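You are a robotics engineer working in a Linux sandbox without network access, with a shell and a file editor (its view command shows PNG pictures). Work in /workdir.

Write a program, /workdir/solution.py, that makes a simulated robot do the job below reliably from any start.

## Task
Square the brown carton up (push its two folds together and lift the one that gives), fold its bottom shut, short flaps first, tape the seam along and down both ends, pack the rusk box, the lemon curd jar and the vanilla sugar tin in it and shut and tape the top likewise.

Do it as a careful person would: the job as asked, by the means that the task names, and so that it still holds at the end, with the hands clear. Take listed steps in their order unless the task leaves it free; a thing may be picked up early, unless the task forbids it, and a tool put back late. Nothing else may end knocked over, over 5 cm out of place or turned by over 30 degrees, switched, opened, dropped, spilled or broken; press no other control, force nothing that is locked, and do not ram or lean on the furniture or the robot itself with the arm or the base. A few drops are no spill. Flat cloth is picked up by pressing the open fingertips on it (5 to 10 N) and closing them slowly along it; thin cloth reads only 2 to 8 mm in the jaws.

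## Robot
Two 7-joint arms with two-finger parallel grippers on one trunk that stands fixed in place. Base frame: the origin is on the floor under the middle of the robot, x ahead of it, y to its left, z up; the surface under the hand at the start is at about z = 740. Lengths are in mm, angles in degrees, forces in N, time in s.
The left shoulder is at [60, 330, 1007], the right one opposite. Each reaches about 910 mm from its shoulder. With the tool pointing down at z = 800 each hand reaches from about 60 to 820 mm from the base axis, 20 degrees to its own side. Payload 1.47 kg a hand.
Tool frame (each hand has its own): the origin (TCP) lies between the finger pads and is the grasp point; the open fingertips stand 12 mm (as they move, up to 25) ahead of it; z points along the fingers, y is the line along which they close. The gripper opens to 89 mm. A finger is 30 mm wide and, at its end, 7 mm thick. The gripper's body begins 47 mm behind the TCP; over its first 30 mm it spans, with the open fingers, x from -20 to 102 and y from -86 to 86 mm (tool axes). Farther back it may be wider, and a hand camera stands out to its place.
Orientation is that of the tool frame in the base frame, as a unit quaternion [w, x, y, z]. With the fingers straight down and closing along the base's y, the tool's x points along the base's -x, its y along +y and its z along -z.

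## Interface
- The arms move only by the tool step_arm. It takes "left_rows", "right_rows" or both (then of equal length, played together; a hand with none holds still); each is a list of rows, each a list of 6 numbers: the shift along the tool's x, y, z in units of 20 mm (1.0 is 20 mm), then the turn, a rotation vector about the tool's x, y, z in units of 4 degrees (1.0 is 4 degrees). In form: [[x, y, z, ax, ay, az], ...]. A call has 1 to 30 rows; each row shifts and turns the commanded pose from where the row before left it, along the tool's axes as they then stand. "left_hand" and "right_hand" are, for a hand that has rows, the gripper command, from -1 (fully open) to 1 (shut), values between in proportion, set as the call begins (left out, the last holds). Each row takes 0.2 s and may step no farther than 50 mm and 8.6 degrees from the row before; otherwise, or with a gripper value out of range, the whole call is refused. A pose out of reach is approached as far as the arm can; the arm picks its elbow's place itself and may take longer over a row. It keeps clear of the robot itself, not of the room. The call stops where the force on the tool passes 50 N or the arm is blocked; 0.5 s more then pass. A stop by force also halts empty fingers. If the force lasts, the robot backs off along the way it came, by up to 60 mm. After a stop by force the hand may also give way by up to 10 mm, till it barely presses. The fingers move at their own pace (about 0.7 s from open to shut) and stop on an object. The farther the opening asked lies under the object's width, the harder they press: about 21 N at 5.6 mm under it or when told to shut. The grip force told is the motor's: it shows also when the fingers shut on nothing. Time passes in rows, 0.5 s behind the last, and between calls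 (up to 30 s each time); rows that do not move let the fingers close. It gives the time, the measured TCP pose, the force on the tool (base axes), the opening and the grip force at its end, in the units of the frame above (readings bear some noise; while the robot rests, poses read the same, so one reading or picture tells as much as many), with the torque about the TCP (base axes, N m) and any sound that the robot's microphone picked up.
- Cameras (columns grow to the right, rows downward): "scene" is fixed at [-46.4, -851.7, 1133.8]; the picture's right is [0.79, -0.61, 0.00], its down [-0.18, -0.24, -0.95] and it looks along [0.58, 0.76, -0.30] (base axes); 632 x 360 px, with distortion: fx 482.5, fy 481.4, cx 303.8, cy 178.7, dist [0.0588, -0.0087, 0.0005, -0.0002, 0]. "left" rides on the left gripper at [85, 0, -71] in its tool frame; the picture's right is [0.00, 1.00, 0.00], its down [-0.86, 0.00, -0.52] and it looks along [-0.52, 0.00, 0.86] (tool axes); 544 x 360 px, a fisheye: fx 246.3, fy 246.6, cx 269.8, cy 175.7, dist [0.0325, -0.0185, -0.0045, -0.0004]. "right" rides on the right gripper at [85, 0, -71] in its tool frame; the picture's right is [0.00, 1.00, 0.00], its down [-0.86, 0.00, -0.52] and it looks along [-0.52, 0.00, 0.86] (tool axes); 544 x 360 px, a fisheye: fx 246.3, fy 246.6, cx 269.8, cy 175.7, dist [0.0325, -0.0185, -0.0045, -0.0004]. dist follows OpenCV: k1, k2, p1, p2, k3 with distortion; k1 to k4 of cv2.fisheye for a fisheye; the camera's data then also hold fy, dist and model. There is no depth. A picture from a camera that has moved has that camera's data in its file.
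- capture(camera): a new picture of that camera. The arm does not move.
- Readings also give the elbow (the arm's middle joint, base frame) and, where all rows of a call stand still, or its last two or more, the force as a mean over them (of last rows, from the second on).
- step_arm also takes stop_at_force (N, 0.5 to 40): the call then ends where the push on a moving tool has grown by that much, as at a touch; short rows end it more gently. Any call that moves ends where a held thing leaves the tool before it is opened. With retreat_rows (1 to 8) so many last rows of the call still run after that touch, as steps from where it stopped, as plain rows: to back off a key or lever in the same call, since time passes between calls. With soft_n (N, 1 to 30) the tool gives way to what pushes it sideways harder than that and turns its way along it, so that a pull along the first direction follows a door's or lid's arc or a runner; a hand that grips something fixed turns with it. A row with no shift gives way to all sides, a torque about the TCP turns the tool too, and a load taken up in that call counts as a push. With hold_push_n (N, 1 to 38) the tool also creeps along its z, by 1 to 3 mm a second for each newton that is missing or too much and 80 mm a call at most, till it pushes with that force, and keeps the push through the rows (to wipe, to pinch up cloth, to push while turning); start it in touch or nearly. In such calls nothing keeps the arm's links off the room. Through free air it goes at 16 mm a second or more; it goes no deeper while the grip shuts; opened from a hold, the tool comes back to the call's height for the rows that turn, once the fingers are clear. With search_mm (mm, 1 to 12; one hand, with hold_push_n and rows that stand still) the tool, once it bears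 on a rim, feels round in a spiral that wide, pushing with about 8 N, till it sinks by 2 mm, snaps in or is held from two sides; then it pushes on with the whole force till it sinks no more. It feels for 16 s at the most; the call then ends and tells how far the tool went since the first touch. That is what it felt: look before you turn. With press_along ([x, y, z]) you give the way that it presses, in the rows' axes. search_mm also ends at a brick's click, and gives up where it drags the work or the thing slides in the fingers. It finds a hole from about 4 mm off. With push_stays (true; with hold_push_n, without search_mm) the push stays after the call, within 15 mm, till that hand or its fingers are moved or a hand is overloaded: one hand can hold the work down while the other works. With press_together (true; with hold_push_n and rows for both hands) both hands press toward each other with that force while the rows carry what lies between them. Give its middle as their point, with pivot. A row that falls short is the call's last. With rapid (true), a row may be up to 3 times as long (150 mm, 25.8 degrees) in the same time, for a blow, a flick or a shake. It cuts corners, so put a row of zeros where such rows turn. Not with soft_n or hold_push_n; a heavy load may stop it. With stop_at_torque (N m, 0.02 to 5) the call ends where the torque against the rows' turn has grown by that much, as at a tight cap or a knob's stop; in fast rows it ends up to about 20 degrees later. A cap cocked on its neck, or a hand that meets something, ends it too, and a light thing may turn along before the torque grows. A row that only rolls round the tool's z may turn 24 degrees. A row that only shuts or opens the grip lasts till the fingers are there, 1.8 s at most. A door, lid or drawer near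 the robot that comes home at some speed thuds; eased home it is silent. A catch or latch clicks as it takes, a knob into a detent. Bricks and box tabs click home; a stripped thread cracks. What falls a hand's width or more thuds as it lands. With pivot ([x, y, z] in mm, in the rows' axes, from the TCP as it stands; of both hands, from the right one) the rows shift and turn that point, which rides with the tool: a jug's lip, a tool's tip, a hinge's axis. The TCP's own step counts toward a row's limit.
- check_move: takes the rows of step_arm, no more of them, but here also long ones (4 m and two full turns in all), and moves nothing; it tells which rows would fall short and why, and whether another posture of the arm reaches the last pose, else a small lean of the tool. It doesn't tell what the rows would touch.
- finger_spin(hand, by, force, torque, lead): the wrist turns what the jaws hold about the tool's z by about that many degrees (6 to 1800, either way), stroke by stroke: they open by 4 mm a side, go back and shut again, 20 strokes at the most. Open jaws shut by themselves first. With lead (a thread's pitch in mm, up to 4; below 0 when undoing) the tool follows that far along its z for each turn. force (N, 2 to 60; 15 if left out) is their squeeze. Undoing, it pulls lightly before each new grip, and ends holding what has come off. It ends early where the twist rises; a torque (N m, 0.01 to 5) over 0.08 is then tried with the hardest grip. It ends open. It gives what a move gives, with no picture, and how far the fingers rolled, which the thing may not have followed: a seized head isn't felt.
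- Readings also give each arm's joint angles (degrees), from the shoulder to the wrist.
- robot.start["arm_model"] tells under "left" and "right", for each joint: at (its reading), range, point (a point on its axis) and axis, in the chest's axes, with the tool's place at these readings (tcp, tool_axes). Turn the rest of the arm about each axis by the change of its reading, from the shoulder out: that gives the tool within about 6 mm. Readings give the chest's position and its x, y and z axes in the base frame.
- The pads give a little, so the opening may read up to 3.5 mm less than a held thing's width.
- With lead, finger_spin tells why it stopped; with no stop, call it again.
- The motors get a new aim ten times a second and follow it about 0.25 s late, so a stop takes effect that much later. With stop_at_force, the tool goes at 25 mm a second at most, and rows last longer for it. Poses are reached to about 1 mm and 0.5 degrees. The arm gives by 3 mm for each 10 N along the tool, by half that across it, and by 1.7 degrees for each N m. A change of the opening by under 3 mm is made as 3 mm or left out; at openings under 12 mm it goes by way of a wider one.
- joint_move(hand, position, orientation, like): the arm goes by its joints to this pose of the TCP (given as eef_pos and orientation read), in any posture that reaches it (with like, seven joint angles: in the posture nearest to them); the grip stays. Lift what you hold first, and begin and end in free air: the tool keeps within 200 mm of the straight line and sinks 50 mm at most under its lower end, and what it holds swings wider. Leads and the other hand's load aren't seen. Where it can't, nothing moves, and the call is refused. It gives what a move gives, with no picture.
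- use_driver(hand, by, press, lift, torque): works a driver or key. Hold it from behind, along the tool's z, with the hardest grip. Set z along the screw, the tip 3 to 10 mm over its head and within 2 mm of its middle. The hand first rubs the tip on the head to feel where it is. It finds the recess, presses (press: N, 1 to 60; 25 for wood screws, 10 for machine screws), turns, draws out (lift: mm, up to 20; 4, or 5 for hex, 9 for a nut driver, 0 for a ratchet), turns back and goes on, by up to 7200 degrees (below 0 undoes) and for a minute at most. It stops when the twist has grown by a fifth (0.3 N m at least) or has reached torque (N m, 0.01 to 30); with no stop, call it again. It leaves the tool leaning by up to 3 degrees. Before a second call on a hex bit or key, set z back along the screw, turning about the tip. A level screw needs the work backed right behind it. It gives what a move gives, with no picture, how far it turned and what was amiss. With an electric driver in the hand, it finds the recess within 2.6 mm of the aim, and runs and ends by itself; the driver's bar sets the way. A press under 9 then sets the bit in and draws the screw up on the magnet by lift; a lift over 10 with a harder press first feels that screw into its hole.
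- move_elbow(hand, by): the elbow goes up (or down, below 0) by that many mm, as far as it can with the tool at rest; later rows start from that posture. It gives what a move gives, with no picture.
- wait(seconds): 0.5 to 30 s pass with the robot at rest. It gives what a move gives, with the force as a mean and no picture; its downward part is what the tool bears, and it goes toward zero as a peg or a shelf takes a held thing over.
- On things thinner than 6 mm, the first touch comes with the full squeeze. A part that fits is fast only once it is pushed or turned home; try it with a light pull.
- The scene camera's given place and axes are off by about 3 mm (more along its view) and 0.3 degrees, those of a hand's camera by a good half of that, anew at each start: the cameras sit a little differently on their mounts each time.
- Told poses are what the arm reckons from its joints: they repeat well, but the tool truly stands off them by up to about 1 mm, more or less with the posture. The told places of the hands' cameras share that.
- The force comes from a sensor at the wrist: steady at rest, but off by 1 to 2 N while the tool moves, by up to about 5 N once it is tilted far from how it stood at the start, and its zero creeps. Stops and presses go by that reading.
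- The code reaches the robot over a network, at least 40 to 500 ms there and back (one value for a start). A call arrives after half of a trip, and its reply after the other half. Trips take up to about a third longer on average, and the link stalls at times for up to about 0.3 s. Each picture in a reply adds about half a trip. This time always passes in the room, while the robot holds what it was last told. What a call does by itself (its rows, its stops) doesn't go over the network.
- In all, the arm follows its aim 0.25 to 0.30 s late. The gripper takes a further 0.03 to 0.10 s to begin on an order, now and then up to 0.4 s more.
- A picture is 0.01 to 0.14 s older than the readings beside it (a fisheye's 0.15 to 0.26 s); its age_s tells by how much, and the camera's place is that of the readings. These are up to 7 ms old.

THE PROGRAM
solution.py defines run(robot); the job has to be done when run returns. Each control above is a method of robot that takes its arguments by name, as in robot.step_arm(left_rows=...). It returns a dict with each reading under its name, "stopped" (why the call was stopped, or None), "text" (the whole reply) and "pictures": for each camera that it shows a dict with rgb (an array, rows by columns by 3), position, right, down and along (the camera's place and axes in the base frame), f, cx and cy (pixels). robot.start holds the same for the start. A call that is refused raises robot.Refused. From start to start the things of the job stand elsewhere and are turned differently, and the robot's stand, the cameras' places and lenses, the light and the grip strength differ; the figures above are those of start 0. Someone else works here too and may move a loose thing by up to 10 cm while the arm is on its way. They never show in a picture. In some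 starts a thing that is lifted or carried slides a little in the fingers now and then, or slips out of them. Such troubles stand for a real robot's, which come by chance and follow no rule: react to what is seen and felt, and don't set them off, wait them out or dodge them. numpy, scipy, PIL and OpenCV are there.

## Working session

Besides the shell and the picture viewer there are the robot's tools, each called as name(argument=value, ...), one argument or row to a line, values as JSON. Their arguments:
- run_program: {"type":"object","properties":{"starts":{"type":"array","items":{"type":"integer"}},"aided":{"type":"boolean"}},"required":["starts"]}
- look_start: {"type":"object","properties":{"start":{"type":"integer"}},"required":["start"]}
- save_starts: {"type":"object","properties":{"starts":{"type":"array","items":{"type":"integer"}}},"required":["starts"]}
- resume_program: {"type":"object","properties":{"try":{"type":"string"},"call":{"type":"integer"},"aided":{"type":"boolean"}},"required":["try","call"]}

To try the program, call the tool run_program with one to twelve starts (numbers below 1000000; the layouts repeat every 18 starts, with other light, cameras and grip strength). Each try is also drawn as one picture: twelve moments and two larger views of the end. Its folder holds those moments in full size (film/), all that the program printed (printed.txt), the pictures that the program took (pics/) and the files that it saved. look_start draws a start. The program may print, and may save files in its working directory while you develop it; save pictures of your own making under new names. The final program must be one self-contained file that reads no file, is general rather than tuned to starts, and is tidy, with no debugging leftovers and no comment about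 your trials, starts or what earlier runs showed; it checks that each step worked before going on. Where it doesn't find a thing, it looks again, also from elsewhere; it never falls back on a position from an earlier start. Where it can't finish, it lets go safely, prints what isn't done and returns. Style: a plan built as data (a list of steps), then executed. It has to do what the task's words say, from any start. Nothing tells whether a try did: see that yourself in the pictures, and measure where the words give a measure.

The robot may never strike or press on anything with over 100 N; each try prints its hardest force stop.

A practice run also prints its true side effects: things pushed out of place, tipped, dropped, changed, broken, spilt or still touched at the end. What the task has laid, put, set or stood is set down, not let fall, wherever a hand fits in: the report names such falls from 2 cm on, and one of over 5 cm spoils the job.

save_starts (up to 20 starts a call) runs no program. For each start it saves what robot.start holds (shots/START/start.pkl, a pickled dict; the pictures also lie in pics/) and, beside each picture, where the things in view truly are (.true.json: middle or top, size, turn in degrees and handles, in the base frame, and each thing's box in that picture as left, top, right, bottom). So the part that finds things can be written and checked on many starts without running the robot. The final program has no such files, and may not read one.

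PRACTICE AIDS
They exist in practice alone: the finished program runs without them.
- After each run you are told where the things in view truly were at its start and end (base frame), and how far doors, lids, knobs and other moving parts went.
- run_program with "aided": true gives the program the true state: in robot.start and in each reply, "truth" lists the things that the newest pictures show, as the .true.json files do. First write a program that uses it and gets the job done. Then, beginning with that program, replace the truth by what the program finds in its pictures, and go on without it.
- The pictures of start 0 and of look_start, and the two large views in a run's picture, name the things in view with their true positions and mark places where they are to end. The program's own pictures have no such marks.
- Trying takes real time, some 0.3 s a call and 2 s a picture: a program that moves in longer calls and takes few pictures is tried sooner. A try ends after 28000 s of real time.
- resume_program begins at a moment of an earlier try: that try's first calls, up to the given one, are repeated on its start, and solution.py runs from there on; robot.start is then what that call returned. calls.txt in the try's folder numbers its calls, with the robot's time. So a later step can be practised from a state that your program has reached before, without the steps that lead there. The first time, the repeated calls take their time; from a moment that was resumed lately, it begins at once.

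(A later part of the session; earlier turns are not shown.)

```bash
cd /workdir && cmp solution.py job.py && cmp solution.py keep/job_085.py && python tapes.py 087 && ls
```

```text
__pycache__
arms.py
build.sh
cam.py
clear.py
conf.py
core.py
dev.py
devrig.py
dry.py
ed.py
job.py
keep
kin.py
lay.py
lg.sh
montage.py
pics
post.py
runs
shots
shots.py
solution.py
src
start0
sw.py
tapes.py
tmp
viz.py
vt.py
```

View /workdir/tmp/v.png

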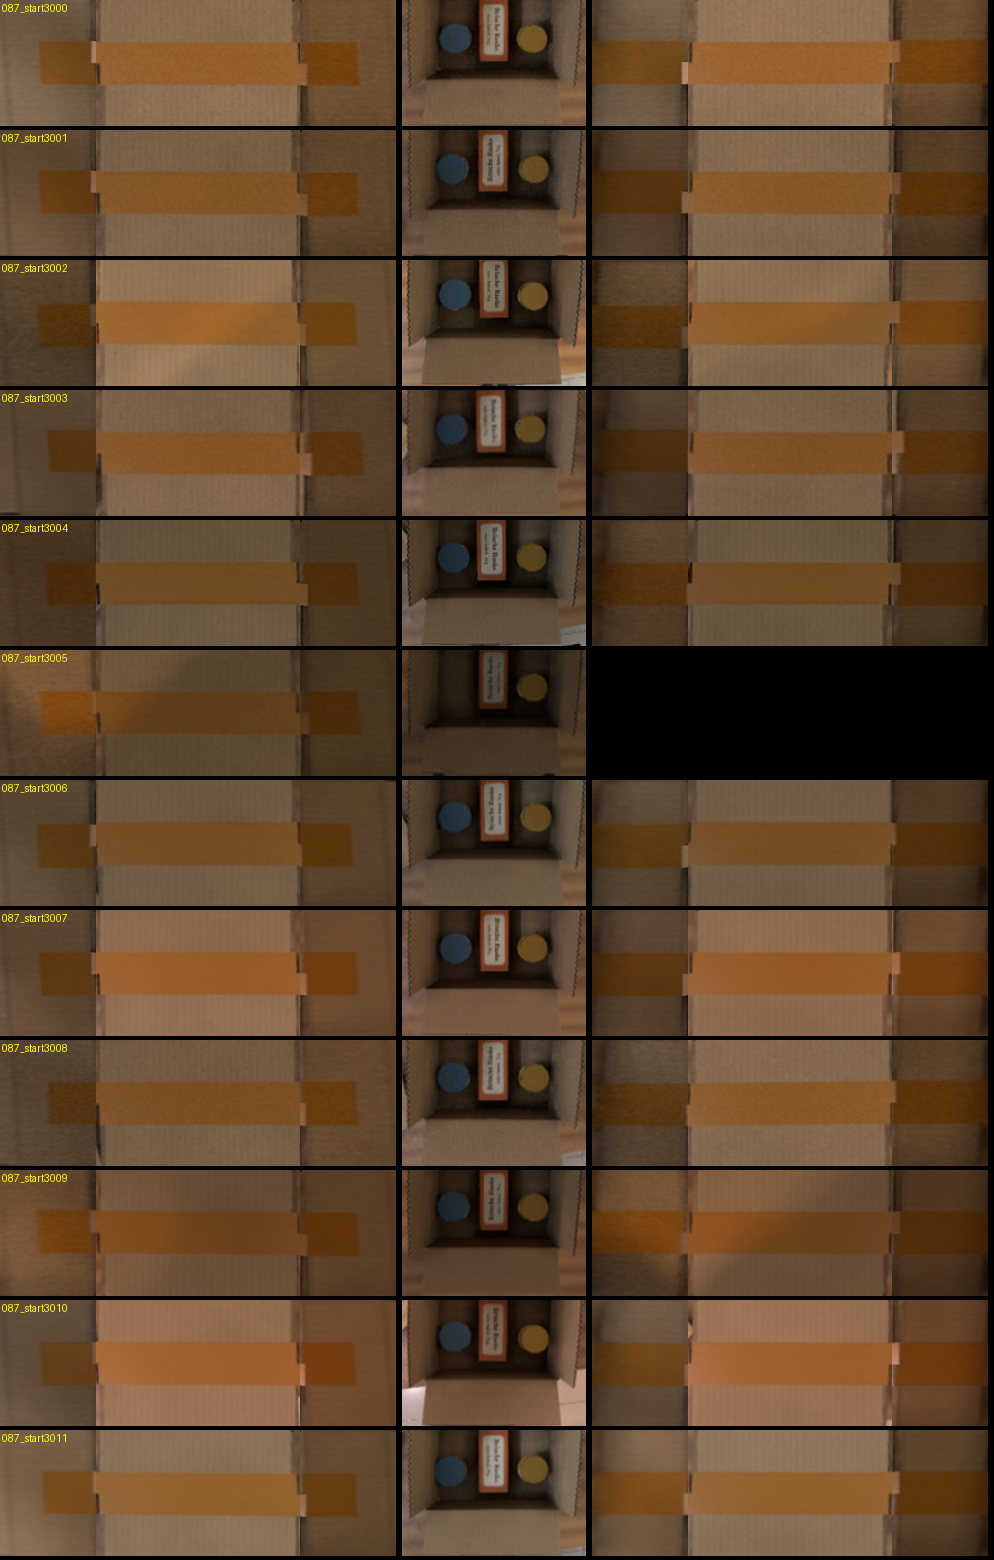

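```bash
cd /workdir && cat tapes.py && ls runs | tail -15
```

```text
"""tapes.py runs : rectified tape views (left wall | top | right wall) of the bottom and top checks, and the last look inside -> tmp/v.png"""
import sys,glob,json,numpy as np,cv2,cam
from PIL import Image,ImageDraw
from job import *
K=.9
def patch(c,F,o,a,b,w,h):
    s,t=np.meshgrid(np.arange(0,w,1/K),np.arange(0,h,1/K));P=at(F,np.array(o)+s[...,None]*a+t[...,None]*b)
    uv=cam.project(c,P).astype(np.float32);return cv2.remap(c['rgb'],uv[...,0],uv[...,1],cv2.INTER_LINEAR)
def strip(top,left,right,z):
    F=View(top,40).find(CARTON['shut'],frame(*top['position'][:2],z,-97),60,24).pose
    hv=70
    row=[patch(left,F,(-END,hv,-ON_BOTTOM),Z,-Y,106,2*hv),patch(top,F,(-END,hv,ON_BOTTOM),X,-Y,2*END,2*hv),patch(right,F,(END,hv,ON_BOTTOM),-Z,-Y,106,2*hv)]
    return np.hstack(row)
rows=[]
for d in sorted(sum((glob.glob(f'/workdir/runs/{r}*') for r in sys.argv[1:]),[])):
    fs=[f for f in sorted(glob.glob(d+'/pics/*.png')) if 'scene' not in f][2:];J=[json.load(open(f[:-3]+'json')) for f in fs];got={};inside=None
    for i,(f,j) in enumerate(zip(fs,J)):
        if 'left' in f and 0<i<len(fs)-1 and 'right' in fs[i+1] and abs(J[i+1]['position'][2]-j['position'][2])<6 and 480<j['position'][1]-J[i+1]['position'][1]<580:
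            low=j['position'][2]<1085;got[low]=strip(*[cam.load(fs[k]) for k in(i-1,i,i+1)],TABLE+(ON_BOTTOM if low else ON_FLAPS))
        if 'right' in f and 1214<j['position'][2]<1224 and False in got and True not in got and abs(j['position'][0]-430)<30: inside=f
    blank=np.zeros((126,396,3),np.uint8);parts=[cv2.resize(got.get(k,blank),(396,126)) for k in(False,True)]
    parts.insert(1,cv2.resize(cam.load(inside)['rgb'][70:200,175:365],(184,126)) if inside else blank[:,:184])
    im=Image.fromarray(np.hstack([np.pad(p,((0,4),(0,6),(0,0))) for p in parts]));ImageDraw.Draw(im).text((2,2),d.split('/')[-1],fill='yellow');rows.append(np.array(im))
Image.fromarray(np.vstack(rows)).save('/workdir/tmp/v.png')
084_start2008
085_start2004
086_start2004
087_start3000
087_start3001
087_start3002
087_start3003
087_start3004
087_start3005
087_start3006
087_start3007
087_start3008
087_start3009
087_start3010
087_start3011
```

```bash
cd /workdir && cat src/d_job.py
```

```text
# ---------------------------------------------------------------- the job

WORK_YAW = -97.
SHUT_TIP = np.array([[a * x, b * y, z] for x, y, z in ((15, 6, 24.6), (8, 12.5, 17))
                     for a in (1, -1) for b in (1, -1)])
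CARRY_GRIP = pose(HANDLE, [sin(47), 0, -cos(47)], X)
FLIP_LEAN = 55.
SET_ROWS = 10
WALL_PUSH, SEAM_PUSH, WRIST_GIVE = 7., 10., 14.
ASIDE = turn(Y, -28)

# the roller's way round the holding hand to the carton's left end: u, height, tilt and v
CROSSING = ((150, 30, 10, 72), (-50, 30, 10, 72), (-END - ROLLER - 30, 20, 12, 20))

# how far the carton reaches from its frame: near, far, low and high
EXTENT = {'squared': (-ON_FLAPS, ON_FLAPS, -FACE, FACE), 'on its side': (-ON_FLAPS, ON_BOTTOM, -FACE, FACE),
          'shut': (-FACE, FACE, -ON_FLAPS, ON_BOTTOM)}

# where each good stands in the carton: u, v, the height of the floor, the tool's heading and its lean to that side
PLACES = {'rusk box': (0, 4, -LONG_HINGE, 90, -13), 'lemon curd jar': (71, -11, -SHORT_HINGE, 147, 17),
          'vanilla sugar tin': (-71, -11, -SHORT_HINGE, 33, 17)}


def on_flap(tool, hinge, outward, angle, radius, off=0., inside=False):
    """The shut fingertips, turned like tool, on a flap that is folded in by angle; in the carton's frame."""
    along = Z * cos(angle) - outward * sin(angle)
    normal = (outward * cos(angle) + Z * sin(angle)) * (-1 if inside else 1)
    tip = np.array([0, 0, tip_length(0)])
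    depth = -(((SHUT_TIP - tip) @ tool[:3, :3].T) @ normal).min()
    return touching(tool, tip, hinge + radius * along + normal * (depth + off + (0 if inside else CARD)))


def fingertips_on(tool, point):
    """The hand, turned like tool, with the lowest part of its shut fingertips at the point."""
    heights = SHUT_TIP @ tool[2, :3]
    return touching(tool, SHUT_TIP[heights < heights.min() + 0.5].mean(0), point)


class Job:
    def __init__(self, robot):
        self.rig = Rig(robot)
        self.eyes = Eyes(self.rig)
        self.flat = self.box = self.spot = self.hold = None
        self.gun = self.gun_home = self.in_hand = self.as_taken = None
        self.opened, self.borrowed, self.parked, self.folded, self.spread = 0, False, False, False, False
        self.goods, self.packed, self.moved = {}, set(), set()

    # ---- looking round

    def survey(self):
        eyes = self.eyes
        self.rig.travel(1030, **{hand: eyes.over(eyes.STATIONS[hand][0]) for hand in HANDS})
        for name in GOODS:
            self.goods[name] = found(eyes.search(['left'], [WARES[name]], BOARD, 0), name).pose
        self.withdraw('left')
        self.flat = found(eyes.search(['right'], [CARTON['flat']], TABLE, -92), 'flat carton').pose
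        self.gun = found(eyes.search(['right'], [GUN[1]], GUN_LEVEL, 0), 'tape gun').pose
        x = float(np.clip(self.flat[0, 3] - 80, 425, 440))
        y = self.clear_of_goods(x, WORK_YAW, END + 125, -170.)
        self.spot = frame(x, y, TABLE, WORK_YAW + np.interp(y, [-300, -230], [-5, 0]))

    def clear_of_goods(self, x, yaw, distance, most):
        """The y, at most the given one, of a carton's middle that has all goods that far off its left."""
        u = toward(yaw)
        return min([most] + [(T[:2, 3] @ u[:2] + distance - x * u[0]) / u[1] for T in self.goods.values()])

    def withdraw(self, *hands):
        goals = {hand: resting(hand) for hand in hands}
        if any(max(gap(goal, self.rig.aim[hand])) > 10 for hand, goal in goals.items()):
            self.rig.travel(1030, **goals)

    def see_carton(self, guess, *states):
        eyes, options = self.eyes, [CARTON[state] for state in states]
        fit = eyes.follow('right', options, guess, yaw_of(guess) + 90)
        if not fit and 'held shut' not in states:
            fit = eyes.search(['right'], [option._replace(swing=90) for option in options], guess[2, 3], yaw_of(guess))
            fit = fit and eyes.follow('right', options, fit.pose, yaw_of(fit.pose) + 90)
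        require(fit, f'the carton is not seen {" or ".join(states)}')
        return fit

    def find_box(self, *states):
        rig = self.rig
        left = rig.aim['left']
        beside = at(inv(self.box), left[:3, 3])[0] + 260
        if beside > 0 and 'held shut' not in states:
            rig.move(left=shift(-beside * self.box[:3, 0] + max(0, 920 - left[2, 3]) * Z) @ left)
        fit = self.see_carton(self.box, *states)
        self.box = fit.pose
        return fit

    def place_box(self, *states):
        """Finds the upright carton, and takes it back to its spot if it has strayed."""
        fit = self.find_box(*states)
        goal = raised(self.spot, self.box[2, 3] - TABLE)
        way, angle = gap(self.box, goal)
        if way > 28 or angle > 6:
            corners = box_corners(-FACE, FACE, TABLE - goal[2, 3], ON_FLAPS)
            self.carry(goal, corners, (0, 29), {'left': (49, -40), 'right': (38, -40)})
            self.box = goal
            fit = self.find_box(*states)
        return fit

    def room_by_box(self, tool):
        """How far a hand at that pose keeps off the upright carton."""
        if self.box is None:
            return np.inf
        balls = at(inv(self.box) @ tool, HAND_BALLS[:, :3])
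        beyond = np.maximum(abs(balls) - [END, FACE + 60 * self.spread, ON_FLAPS], 0)
        return (np.linalg.norm(beyond, axis=1) - HAND_BALLS[:, 3]).min()

    def awkward(self, tool):
        """The cost of a pose for the right hand: for straining the arm and for coming near the carton."""
        return max(-10, strain('right', tool)) + 2 * max(0, 5 - self.room_by_box(tool))

    def feel(self, hand, place, direction, offset, wanted, free, give=0.6):
        """The offset along direction, a way in the carton's frame, at which the hand at place bears with that force.

        Hand and carton are expected to yield by give mm for each newton."""
        direction, missing = self.box[:3, :3] @ direction, 0.
        for _ in range(12):
            self.rig.move(**{hand: shift(offset * direction) @ place}, speed=3, rest=2)
            before, missing = missing, wanted + (self.rig.force(hand) - free) @ direction
            if abs(missing) < 0.15 * wanted:
                return offset
            give /= 2 if before * missing < 0 else 1
            offset += float(np.clip(missing, -4, 4)) * give
        raise Trouble(f'the {hand} hand does not find the carton')

    # ---- the tape gun

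    def find_gun(self):
        """Tells which side of the gun is up."""
        eyes, options = self.eyes, list(GUN.values())

        def follow(guess):
            height = 300 if self.box is None or self.parked else 360
            return eyes.follow('right', options, guess, float(np.clip(wrap(yaw_of(guess), 180), -30, 30)), height)
        fit = None if self.gun is None else follow(self.gun)
        if not fit:
            fit = found(eyes.search(['right'], options, GUN_LEVEL, 0), 'tape gun')
            fit = follow(fit.pose) or fit
        self.gun = fit.pose
        return next(side for side in GUN if GUN[side].name == fit.name)

    def take_handle(self, side, spots, headings, goals, leans=(0, 14)):
        """Takes the lying gun from above, at the handiest of these spots along its handle.

        Tells the hand's pose in the gun's frame, and which of the goals for that frame suits it best."""
        rig = self.rig
        grips = [downward([x, side * HANDLE[1], 0], heading, lean)
                 for lean in leans for heading in headings for x in spots]
        grip, goal = min(itertools.product(grips, goals),
                         key=lambda pair: max(self.awkward(self.gun @ pair[0]), strain('right', pair[1] @ pair[0])))
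        rig.travel(900 if self.box is None else 1030, right=raised(self.gun @ grip, 60), grips={'right': 50})
        seen = self.eyes.look('right').find(GUN[side], self.gun, 12, 5)
        require(seen.score > 0.22, 'the tape gun is no longer where it was')
        rig.approach(right=seen.pose @ grip)
        rig.take('right', HANDLE_WIDTH, 0, 'handle of the tape gun')
        self.borrowed = True
        return grip, goal

    def leave_handle(self):
        self.rig.release('right', 45)
        self.rig.move(right=raised(self.rig.aim['right'], 70))

    def drag_gun(self, side, by_way_of, goal):
        grip, _ = self.take_handle(side, (-204, -230, -255), [0], [goal])
        self.rig.move(right=[raised(T @ grip, 1) for T in (by_way_of, goal)], speed=15, swing=3)
        self.gun = goal
        self.leave_handle()

    def pull_gun(self, side):
        """Draws the gun to the right by a press on its top: clear of the carton or, from its edge, on to its plate."""
        rig = self.rig
        way = -90 if side else yaw_of(self.gun) - 90
        top = at(self.gun, HUB[0] - 10, side * (HUB[1] - 10), 28 if side else 78)
        away = shift(110 * toward(way))
        tool = min((fingertips_on(downward(np.zeros(3), way, 25, lean_to), top) for lean_to in (way, -140, -170)),
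                   key=lambda T: max(self.awkward(T), self.awkward(away @ T)))
        rig.travel(1030, right=raised(tool, 20), grips={'right': 0})
        met = rig.move(right=raised(tool, GUN_LEVEL - top[2]), speed=2, stop_at_force=4)
        require(met, 'the hand does not meet the tape gun')
        pressed = raised(rig.aim['right'], -7)
        rig.move(right=[pressed, away @ pressed, raised(away @ pressed, 30)], speed=8)
        self.gun = away @ self.gun

    def turn_gun(self, side):
        """Lifts the gun round till its nose points ahead."""
        places = [self.parking(yaw, side, 100) for yaw in (5, 15, 25)]
        grip, place = self.take_handle(side, [HANDLE_END], (0, 180), places)
        self.lay_gun_anew(place, grip)

    def flip_gun(self):
        """Takes the upturned gun aslant, so that the hand can swing its nose through beneath the handle."""
        spot = HANDLE_END - 10
        self.take_handle(-1, [spot], [0], [self.gun], [-FLIP_LEAN])
        self.lay_gun_anew(self.parking(15, 1, 100), downward([spot, HANDLE[1], 0], 180))

    def lay_gun_anew(self, place, grip):
        """Lifts the gun, nose down, and lays it in that place, nose first, to end with that grip on it."""
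        rig, held, self.gun = self.rig, self.rig.aim['right'], None

        def rising(angle):
            """The hand while the gun stands on its nose at that angle."""
            end = at(shift(NOSE) @ turn(Y, angle) @ shift(-NOSE), grip[:3, 3]) - angle / 3 * X
            lean = turn(Y, -np.interp(angle, [8, FLIP_LEAN], [0, FLIP_LEAN]))
            return place @ shift(end) @ lean @ downward(np.zeros(3), yaw_of(grip))
        hanging = TABLE + 330
        rig.move(right=in_reach('right', downward([*held[:2, 3], hanging], yaw_of(held))), speed=10)
        rig.travel(hanging, right=raised(rising(0), hanging - GUN_LEVEL), speed=25)
        rig.move(right=[raised(rising(76), 35), *[rising(angle) for angle in steps(82, 6, 6)]], speed=14, swing=5)
        rig.move(right=rising(0), speed=3, stop_at_force=6)
        self.gun = place
        self.leave_handle()

    def parking(self, yaw=5., side=1, nearer=0.):
        """The gun's frame in its parking place, where the handle lies alike whichever side is up."""
        hub = frame(735 - nearer, at(self.gun_home, HUB)[1] - 25, GUN_LEVEL, yaw)
        return hub @ shift((1 - side) * HANDLE[1] * Y - HUB)

    def park_gun(self):
        """Brings the gun to its parking place from wherever and however it lies."""
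        if self.gun is None and self.box is not None:
            with contextlib.suppress(Trouble):
                self.find_box('ajar', 'shut', 'shorts in', 'open')
        for _ in range(8):
            if self.parked:
                return
            side = self.find_gun()
            if not self.borrowed:
                self.gun_home = self.gun
            if side == 0 or self.room_by_box(self.gun @ downward([HANDLE_END, side * HANDLE[1], 0], 0)) < 5:
                self.pull_gun(side)
            elif abs(yaw_of(self.gun)) > 65:
                self.turn_gun(side)
            elif side < 0 and gap(self.gun, self.parking(side=-1))[0] < 40:
                self.flip_gun()
            else:
                self.drag_gun(side, shift(10, -20, 0) @ self.gun, self.parking(side=side))
                self.parked = side > 0
        require(self.parked, 'the tape gun does not come to lie right')

    def return_gun(self):
        require(self.find_gun() > 0, 'the tape gun lies upturned')
        room = at(inv(self.box) @ self.gun_home, HUB)[0] - END - 70
        home = shift(0, np.clip(room, -35, 0), 0) @ self.gun_home
        self.drag_gun(1, shift(60, -20, 0) @ home, home)

    def pick_gun(self):
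        rig = self.rig
        side, self.parked = self.find_gun(), False
        require(side > 0 and gap(self.gun, self.parking())[0] < 40, 'the tape gun is not at hand')
        grip = self.gun @ CARRY_GRIP
        rig.travel(880, right=raised(grip, 14), grips={'right': 44})
        require(rig.move(right=raised(grip, -9), speed=2, stop_at_force=4), 'the hand does not meet the tape gun')
        rig.take('right', HANDLE_WIDTH, 0, 'handle of the tape gun')
        self.in_hand = inv(self.gun) @ rig.tool('right')
        self.as_taken = self.in_hand, self.see_hub()
        rig.move(right=self.gun_swing()[0], speed=8)
        rig.move(right=self.gun_swing(), speed=24, swing=5)

    def see_hub(self):
        """Where the hub of the held gun lies from the fingers, along the gun's axes."""
        view, gun = self.eyes.look('right'), self.rig.tool('right') @ inv(CARRY_GRIP)
        return at(inv(gun), view.red_disc(HUB_RADIUS, gun[:3, 2]))

    def gun_sits_well(self):
        """Allows for how far the gun has slid in the fingers, and tells whether one can still tape with it."""
        in_hand, hub = self.as_taken
        slide = (self.see_hub() - hub) * [1, 0, 1]
        self.in_hand = shift(-slide) @ in_hand
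        return np.linalg.norm(slide) < 12

    def put_gun_down(self):
        rig = self.rig
        with contextlib.suppress(Trouble):
            self.gun_sits_well()
        self.gun, u = self.parking(), at(inv(self.box) @ rig.aim['right'] @ inv(self.in_hand), 0, 0, 0)[0]
        way = self.gun_swing() + [self.roller(*stop) for stop in CROSSING if stop[0] > u - 30]
        nearest = int(np.argmin([gap(T, rig.aim['right'])[0] for T in way]))
        rig.move(right=[in_reach('right', T) for T in way[nearest::-1]], speed=22, swing=5)
        rig.move(right=raised(self.gun, -10) @ self.in_hand, speed=4, stop_at_force=5)
        self.leave_handle()
        self.in_hand, self.parked = None, True

    def gun_swing(self):
        """The hand's way from the lying gun to above the carton's end. The gun rears up, its nose near the table."""
        first = raised(self.gun, 30)
        last = self.roller(255, first[2, 3] - self.box[2, 3] - ON_BOTTOM, 10, 210) @ inv(self.in_hand)
        return [between(first, last, s) @ self.in_hand for s in np.linspace(0, 1, 7)] + [self.roller(240, 35, 10, 150)]

    # ---- squaring up
< truncated lines 293-465 >
...e in HANDS) > 48 and gap(F, self.box)[0] < 35,
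                'a short flap is not folded in')

    def fold_long_flaps(self):
        rig = self.rig
        fit = self.place_box('shorts in', *['ajar', 'shut'] * self.folded)
        F, clear = fit.pose, fit.pose[2, 3] + ON_FLAPS + 45
        near_angle, far_angle = (fit.figures.get('long', 88) + side * fit.figures.get('uneven', 0) for side in (-1, 1))

        def fork(height):
            v = np.interp(height, [-5, 12], [46, 37])
            T = downward(np.zeros(3), 90, 12, 90)
            return F @ touching(T, [15, 0, tip_length(89)], [0, v, SHORT_HINGE + height])

        def near_tool(angle):
            return ASIDE @ downward(np.zeros(3), -90, np.interp(angle, [0, 55], [12, 25]), -90)

        def near_face(angle, off=0., radius=47.):
            return F @ on_flap(near_tool(angle), np.array([-45, -HALF_V, LONG_HINGE]), -Y, angle, radius, off)

        def near(angle, bite=0.):
            if angle > 65:
                return near_face(angle, 0, np.interp(angle, [65, 73], [74, 47]))
            along, outer = Z * cos(angle) + Y * sin(angle), Z * sin(angle) - Y * cos(angle)
            radius = FLAP - bite * np.interp(angle, [35, 62], [1, 0])
            edge = [-45, -HALF_V, LONG_HINGE] + radius * along + CARD * outer
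            return F @ touching(near_tool(angle), [0, 6, tip_length(0)], edge)

        def far(angle, off=0.):
            T = downward(np.zeros(3), 90, np.interp(angle, [0, 70], [12, 25]), 90)
            radius = np.interp(angle, [40, 90], [60, 55])
            return F @ on_flap(T, np.array([88, HALF_V, LONG_HINGE]), Y, angle, radius, off)

        if fit.name == 'shorts in':
            rig.travel(clear, near(near_angle, -20), fork(50), grips={'left': 0, 'right': 89})
            free = rig.force('left')
            rig.move(near(near_angle, -3), [fork(12), fork(-5)], speed=6, rest=1)
            require(rig.force('right')[2] < 18, 'the short flaps do not go down')
            bite = self.feel('left', near(near_angle), -Z, 2., 6, free)
            self.folded = True
            rig.move(left=[near(a, bite) for a in (*steps(near_angle, 65, 5), *steps(65, 73, 2), *steps(73, 90, 5))]
                     + [self.holder(-45, -42, -15)], speed=7, rest=2)
            require((rig.force('left') - free)[2] > 5, 'the first long flap did not go down')
            rig.move(right=[fork(12), fork(40)], speed=10)
            rig.travel(clear, right=far(far_angle, 25), grips={'right': 0})
            rig.move(right=[far(a) for a in (far_angle, *steps(far_angle, 90, 8))] + [far(90, -8)], speed=9)
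        else:
            angles = [min(near_angle, far_angle) - 5, *steps(min(near_angle, far_angle) - 5, 90, 6)]
            rig.travel(clear, near_face(angles[0], 20), far(angles[0], 20), grips={'left': 0, 'right': 0})
            rig.move([near_face(a) for a in angles] + [self.holder(-45, -42, -15)],
                     [far(a) for a in angles] + [far(90, -8)], speed=7)
        self.hold = self.holder(35, -6, -11, 30)
        rig.move(left=[self.holder(-45, -42, -2), self.holder(35, -6, 0, 30), self.hold], speed=6, rest=1)
        rig.move(right=shift(F[:3, :3] @ [30, 30, 70]) @ rig.aim['right'], speed=12)

    def holder(self, u, v, height, lean=25.):
        """The left hand with its fingertips' lower edge that high above the shut flaps."""
        T = ASIDE @ downward(np.zeros(3), -90, lean, -90)
        return self.box @ touching(T, [15, 6, tip_length(0)], [u, v, ON_BOTTOM + height])

    def spread_long_flaps(self):
        """Bends the long top flaps outward, which makes room for the hand."""
        self.place_box('open')
        self.bend_long_flaps(0, -97, -40)
        self.folded = False
        self.find_box('spread')

    def raise_long_flaps(self):
        """Bends them back until they stand about upright, but not in the short flaps' way."""
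        for more in (0, 2, 5, 8):
            angles = self.place_box('spread' if self.spread else 'open').figures
            angle, uneven = angles['long'], abs(angles.get('uneven', 0))
            if angle < -15:
                self.bend_long_flaps(angle + 5, 3 + more, -18)
            elif angle + uneven / 2 > -2:
                self.bend_long_flaps(angle, -25 - more, -7)
            else:
                return
        raise Trouble('the long flaps do not stand upright')

    def bend_long_flaps(self, first, peak, last):
        """Pushes both long flaps at once from the first angle to the peak, and lets them spring back to the last."""
        rig, F = self.rig, self.box

        def tip(side, angle, off):
            T = (ASIDE if side < 0 else np.eye(4)) @ downward(np.zeros(3), 0, 15, 90 * side)
            hinge = np.array([-25, side * HALF_V, LONG_HINGE])
            if peak < first:
                return on_flap(T, hinge, side * Y, angle, 62, off, inside=True)
            edge = hinge + FLAP * (Z * cos(angle) - side * Y * sin(angle)) + side * (CARD + off) * Y
            return touching(T, [0, 12.5 * side, tip_length(0) - 16], edge)

        def tips(angles, off=0.):
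            return {hand: [F @ tip(side, a, off) for a in angles] for hand, side in SIDE.items()}
        start = tips([first], 16 if peak < first else 22)
        for hand in ('right', 'left'):
            rig.travel(F[2, 3] + ON_FLAPS + 45, **{hand: start[hand][0]}, grips={hand: 0})
        rig.move(**tips([first, *steps(first, peak, 8), *[peak] * SET_ROWS, *steps(peak, last, 10)]), speed=9)
        self.spread = last < -30
        rig.move(**{hand: raised(rig.aim[hand], 70) for hand in HANDS}, speed=20)

    # ---- taping

    def roller(self, u, height, tilt, v=0.):
        """The hand that holds the roller at u and that high above the shut flaps, the handle tilted ahead.

        Beside the seam the gun leans back over it, which keeps the wrist in reach."""
        gun = pose(np.zeros(3), Y, -Z * cos(tilt) - X * sin(tilt))
        return self.box @ shift(u, v, ON_BOTTOM + height) @ turn(X, v / 8) @ gun @ self.in_hand

    def lay_tape(self):
        rig = self.rig
        self.find_box('held shut')
        self.pick_gun()
        if not self.gun_sits_well():
            self.put_gun_down()
            self.pick_gun()
            require(self.gun_sits_well(), 'the tape gun keeps sliding in the fingers')
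        wall, top = END + ROLLER, ROLLER
        rig.move(right=[self.roller(*stop) for stop in CROSSING], speed=24, swing=5)
        rig.move(left=self.hold, right=self.roller(-wall - 14, -FIRST_LEG, 8), speed=12, rest=2)
        rig.settle('right')
        require(self.gun_sits_well(), 'the tape gun has slid in the fingers')
        free = rig.force('right')
        pushed = self.feel('right', self.roller(-wall, -FIRST_LEG, 8), X, 2., WALL_PUSH, free, 1.5)
        carton_slid = max(0., pushed - WRIST_GIVE)
        self.box = self.box @ shift(carton_slid, 0, 0)
        corner = (pushed - carton_slid - wall, 19, 8), (-END + 8, 19, 10), (-END + 10, 9, 10)
        rig.move(right=[self.roller(*stop) for stop in corner], speed=4)
        level = top - self.feel('right', self.roller(-END + 12, top, 10), -Z, 4., SEAM_PUSH, free)
        rig.move(left=[raised(self.hold, 18), self.holder(-20, -68, 8, 32), self.holder(-20, -68, -10, 32)], speed=10)
        rig.move(right=[self.roller(20, level, 25), self.roller(END - 10, level - 2, 52)], speed=7, swing=3)
        rig.move(right=self.roller(END + 4, level - 2, 52), speed=3)
        for beyond in (12, 21, 30):
            rig.move(right=[self.roller(wall + beyond, height, 52) for height in (level + 1, -22)], speed=3)
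            if (rig.force('right') - free)[2] < 7:
                break
        finish = wall - self.feel('right', self.roller(wall, -22, 52), -X, 10. - beyond, WALL_PUSH, free, 1.5)
        rig.move(right=self.roller(finish, -LAST_LEG, 52), speed=4, rest=2)
        for tilt in (38, 33):
            rig.move(right=self.roller(finish, -LAST_LEG, tilt), swing=2, rest=2)

    def leave_tape(self):
        rig = self.rig
        wall = END + ROLLER
        rig.move(right=[self.roller(wall + 40, -LAST_LEG, 36), self.roller(wall + 60, 0, 20)], speed=8, swing=4, rest=2)
        rig.move(left=[self.holder(-20, -68, 10, 32), self.holder(-150, -66, 110)], speed=20)
        self.put_gun_down()
        self.withdraw('left')

    def check_tape(self):
        F = self.find_box('shut').pose
        seen = {0: self.eyes.last}
        tools = {hand: self.eyes.above(at(F, SIDE[hand] * 270, 0, ON_BOTTOM), yaw_of(F) + 90, 200) for hand in HANDS}
        self.rig.travel(F[2, 3] + ON_BOTTOM + 110, **tools)
        seen.update({side: self.eyes.look(hand) for hand, side in SIDE.items()})
        for end, where in ((0, 'along the seam'), (-1, 'down the left end'), (1, 'down the right end')):
            require(seen[end].unbroken(TAPE[end], F) > TAPE[end].least, f'tape is missing {where}')

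    # ---- packing

    def inside(self, name):
        """Where the last look into the carton shows the good, if it does."""
        u, v, floor, heading, _ = PLACES[name]
        fit = self.eyes.last.find(WARES[name], self.box @ frame(u, v, floor, heading), 170, WARES[name].swing)
        u, v, _ = at(inv(self.box), fit.pose[:3, 3])
        return fit.pose if fit.score > LEAST_INSIDE[name] and abs(u) < HALF_U and abs(v) < HALF_V else None

    def find_good(self, name):
        hands = sorted(HANDS, key=lambda hand: abs(self.goods[name][1, 3] + 60 - SHOULDER[hand][1]))
        self.withdraw(hands[1])
        fit = self.eyes.follow(hands[0], [WARES[name]], self.goods[name])
        if not fit:
            self.withdraw(hands[0])
            fit = self.eyes.search(hands, [WARES[name]], BOARD, 0)
        if gap(found(fit, name).pose, self.goods[name])[0] > 12:
            self.moved.add(name)
        self.goods[name] = fit.pose

    def choose_grip(self, name, hand, grip, place):
        """The cost of taking the good with that hand, and the good's frame turned the best way for it."""
        good = self.goods[name]
        others = [T for other, T in self.goods.items() if other != name and other not in self.packed]

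        def cost(T):
            fingers = at(T, [[0, 44, 0], [0, -44, 0]])
            room = min([50] + [np.linalg.norm(p - other[:3, 3]) for p in fingers for other in others])
            room = min(room, self.room_by_box(T @ grip) + 25)
            return (max(-40, *(strain(hand, P @ grip) for P in (T, raised(T, 150), raised(place, 150))))
                    + 2 * (50 - room) + max(0, at(T, 130, 0, 0)[0] - 600) / 3 + gap(T, place)[1] / 30)
        turns = np.arange(0, 360, 15 if name in LIDS else 180)
        return min(((cost(T), T) for T in (good @ turn(Z, yaw) for yaw in turns)), key=lambda option: option[0])

    def reach_for(self, name, grip, place):
        """Brings a hand over a good that stands outside the carton. Tells which hand, and the good's frame."""
        rig, clear = self.rig, self.box[2, 3] + ON_FLAPS + 70
        hand = min(HANDS, key=lambda hand: self.choose_grip(name, hand, grip, place)[0])
        self.withdraw('right' if hand == 'left' else 'left')
        T = self.choose_grip(name, hand, grip, place)[1]
        rig.travel(clear, **{hand: raised(T @ grip, 85)}, grips={hand: GOODS[name][1] + 20})
        fit = self.eyes.look(hand).find(WARES[name], self.goods[name], 18, min(12, WARES[name].swing))
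        require(fit.score > 0.8 * WARES[name].least, f'the {name} is no longer where it was')
        T, self.goods[name] = fit.pose @ inv(self.goods[name]) @ T, fit.pose
        if name in self.moved:
            T[2, 3] = self.feel_level(hand, name, T @ grip)
        return hand, T

    def feel_level(self, hand, name, tool):
        """Touches the top of a good to tell whether it stands on the board or on the table."""
        rig, (_, width, height) = self.rig, GOODS[name]
        probe = fingertips_on(tool, [*self.goods[name][:2, 3], BOARD + height])
        rig.grip(**{hand: 0})
        rig.move(**{hand: raised(probe, 8)}, speed=15)
        on_board = rig.move(**{hand: raised(probe, -5)}, speed=1, stop_at_force=2)
        rig.move(**{hand: raised(probe, 30)}, speed=15)
        rig.grip(**{hand: width + 20})
        return BOARD if on_board else TABLE

    def pack(self, name):
        rig = self.rig
        F = self.place_box('spread').pose
        u, v, floor, heading, lean = PLACES[name]
        place, width = F @ frame(u, v, floor, heading), GOODS[name][1]
        grip = downward([0 if name in LIDS else 4, 0, 28], 0, lean, 0) @ shift(0, 0, -16)
        fallen = self.inside(name)
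        if fallen is None:
            self.find_good(name)
            hand, T = self.reach_for(name, grip, place)
            rig.move(**{hand: raised(T @ grip, 35)}, speed=20)
        else:
            hand, T = 'right', fallen @ turn(Z, 180 * (gap(fallen, place)[1] > 90))
            self.withdraw('left')
            rig.travel(F[2, 3] + ON_FLAPS + 65, right=raised(T @ grip, 150), grips={hand: width + 12})
        require(not rig.move(**{hand: T @ grip}, speed=5, stop_at_force=6), f'the fingers do not get round the {name}')
        rig.take(hand, width - 1, width - 9, name)
        try:
            rig.travel(F[2, 3] + ON_FLAPS + 65, **{hand: raised(place @ grip, 150)}, speed=25)
            rig.approach(**{hand: raised(place @ grip, 25)})
            rig.move(**{hand: raised(place @ grip, -8)}, speed=3, stop_at_force=3)
        finally:
            self.goods[name] = frame(*rig.aim[hand][:2, 3], BOARD, 0)
            self.moved.add(name)
        rig.release(hand, width + 6)
        rig.move(**{hand: raised(rig.aim[hand], 160)}, speed=15)
        self.find_box('spread')
        require(self.inside(name) is not None, f'the {name} is not seen in the carton')
        self.packed.add(name)

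    # ---- when a step has gone wrong

    def let_go(self):
        """Sets down what the hands hold and takes them out of the way."""
        rig = self.rig
        if self.in_hand is not None and 'right' in rig.holds:
            self.put_gun_down()
        elif self.in_hand is not None:
            self.gun = self.in_hand = None
        backed = {hand: rig.aim[hand] @ shift(0, 0, -15) for hand in HANDS if hand not in rig.holds}
        with contextlib.suppress(Trouble):
            rig.move(**{hand: [T, in_reach(hand, raised(T, max(0, 1000 - T[2, 3])))] for hand, T in backed.items()},
                     speed=20)
        for hand in list(rig.holds):
            rig.move(**{hand: raised(rig.aim[hand], TABLE + 30 - rig.aim[hand][2, 3])}, speed=5, stop_at_force=4)
            rig.release(hand, rig.width(hand) + 12)
            rig.move(**{hand: raised(rig.aim[hand], 1000 - rig.aim[hand][2, 3])}, speed=20)
        for hand in HANDS:
            self.withdraw(hand)


def found(fit, name):
    require(fit, f'the {name} is nowhere to be seen')
    return fit


def box_corners(near, far, low, high):
    return np.array(list(itertools.product((-END, END), (near, far), (low, high))))
```

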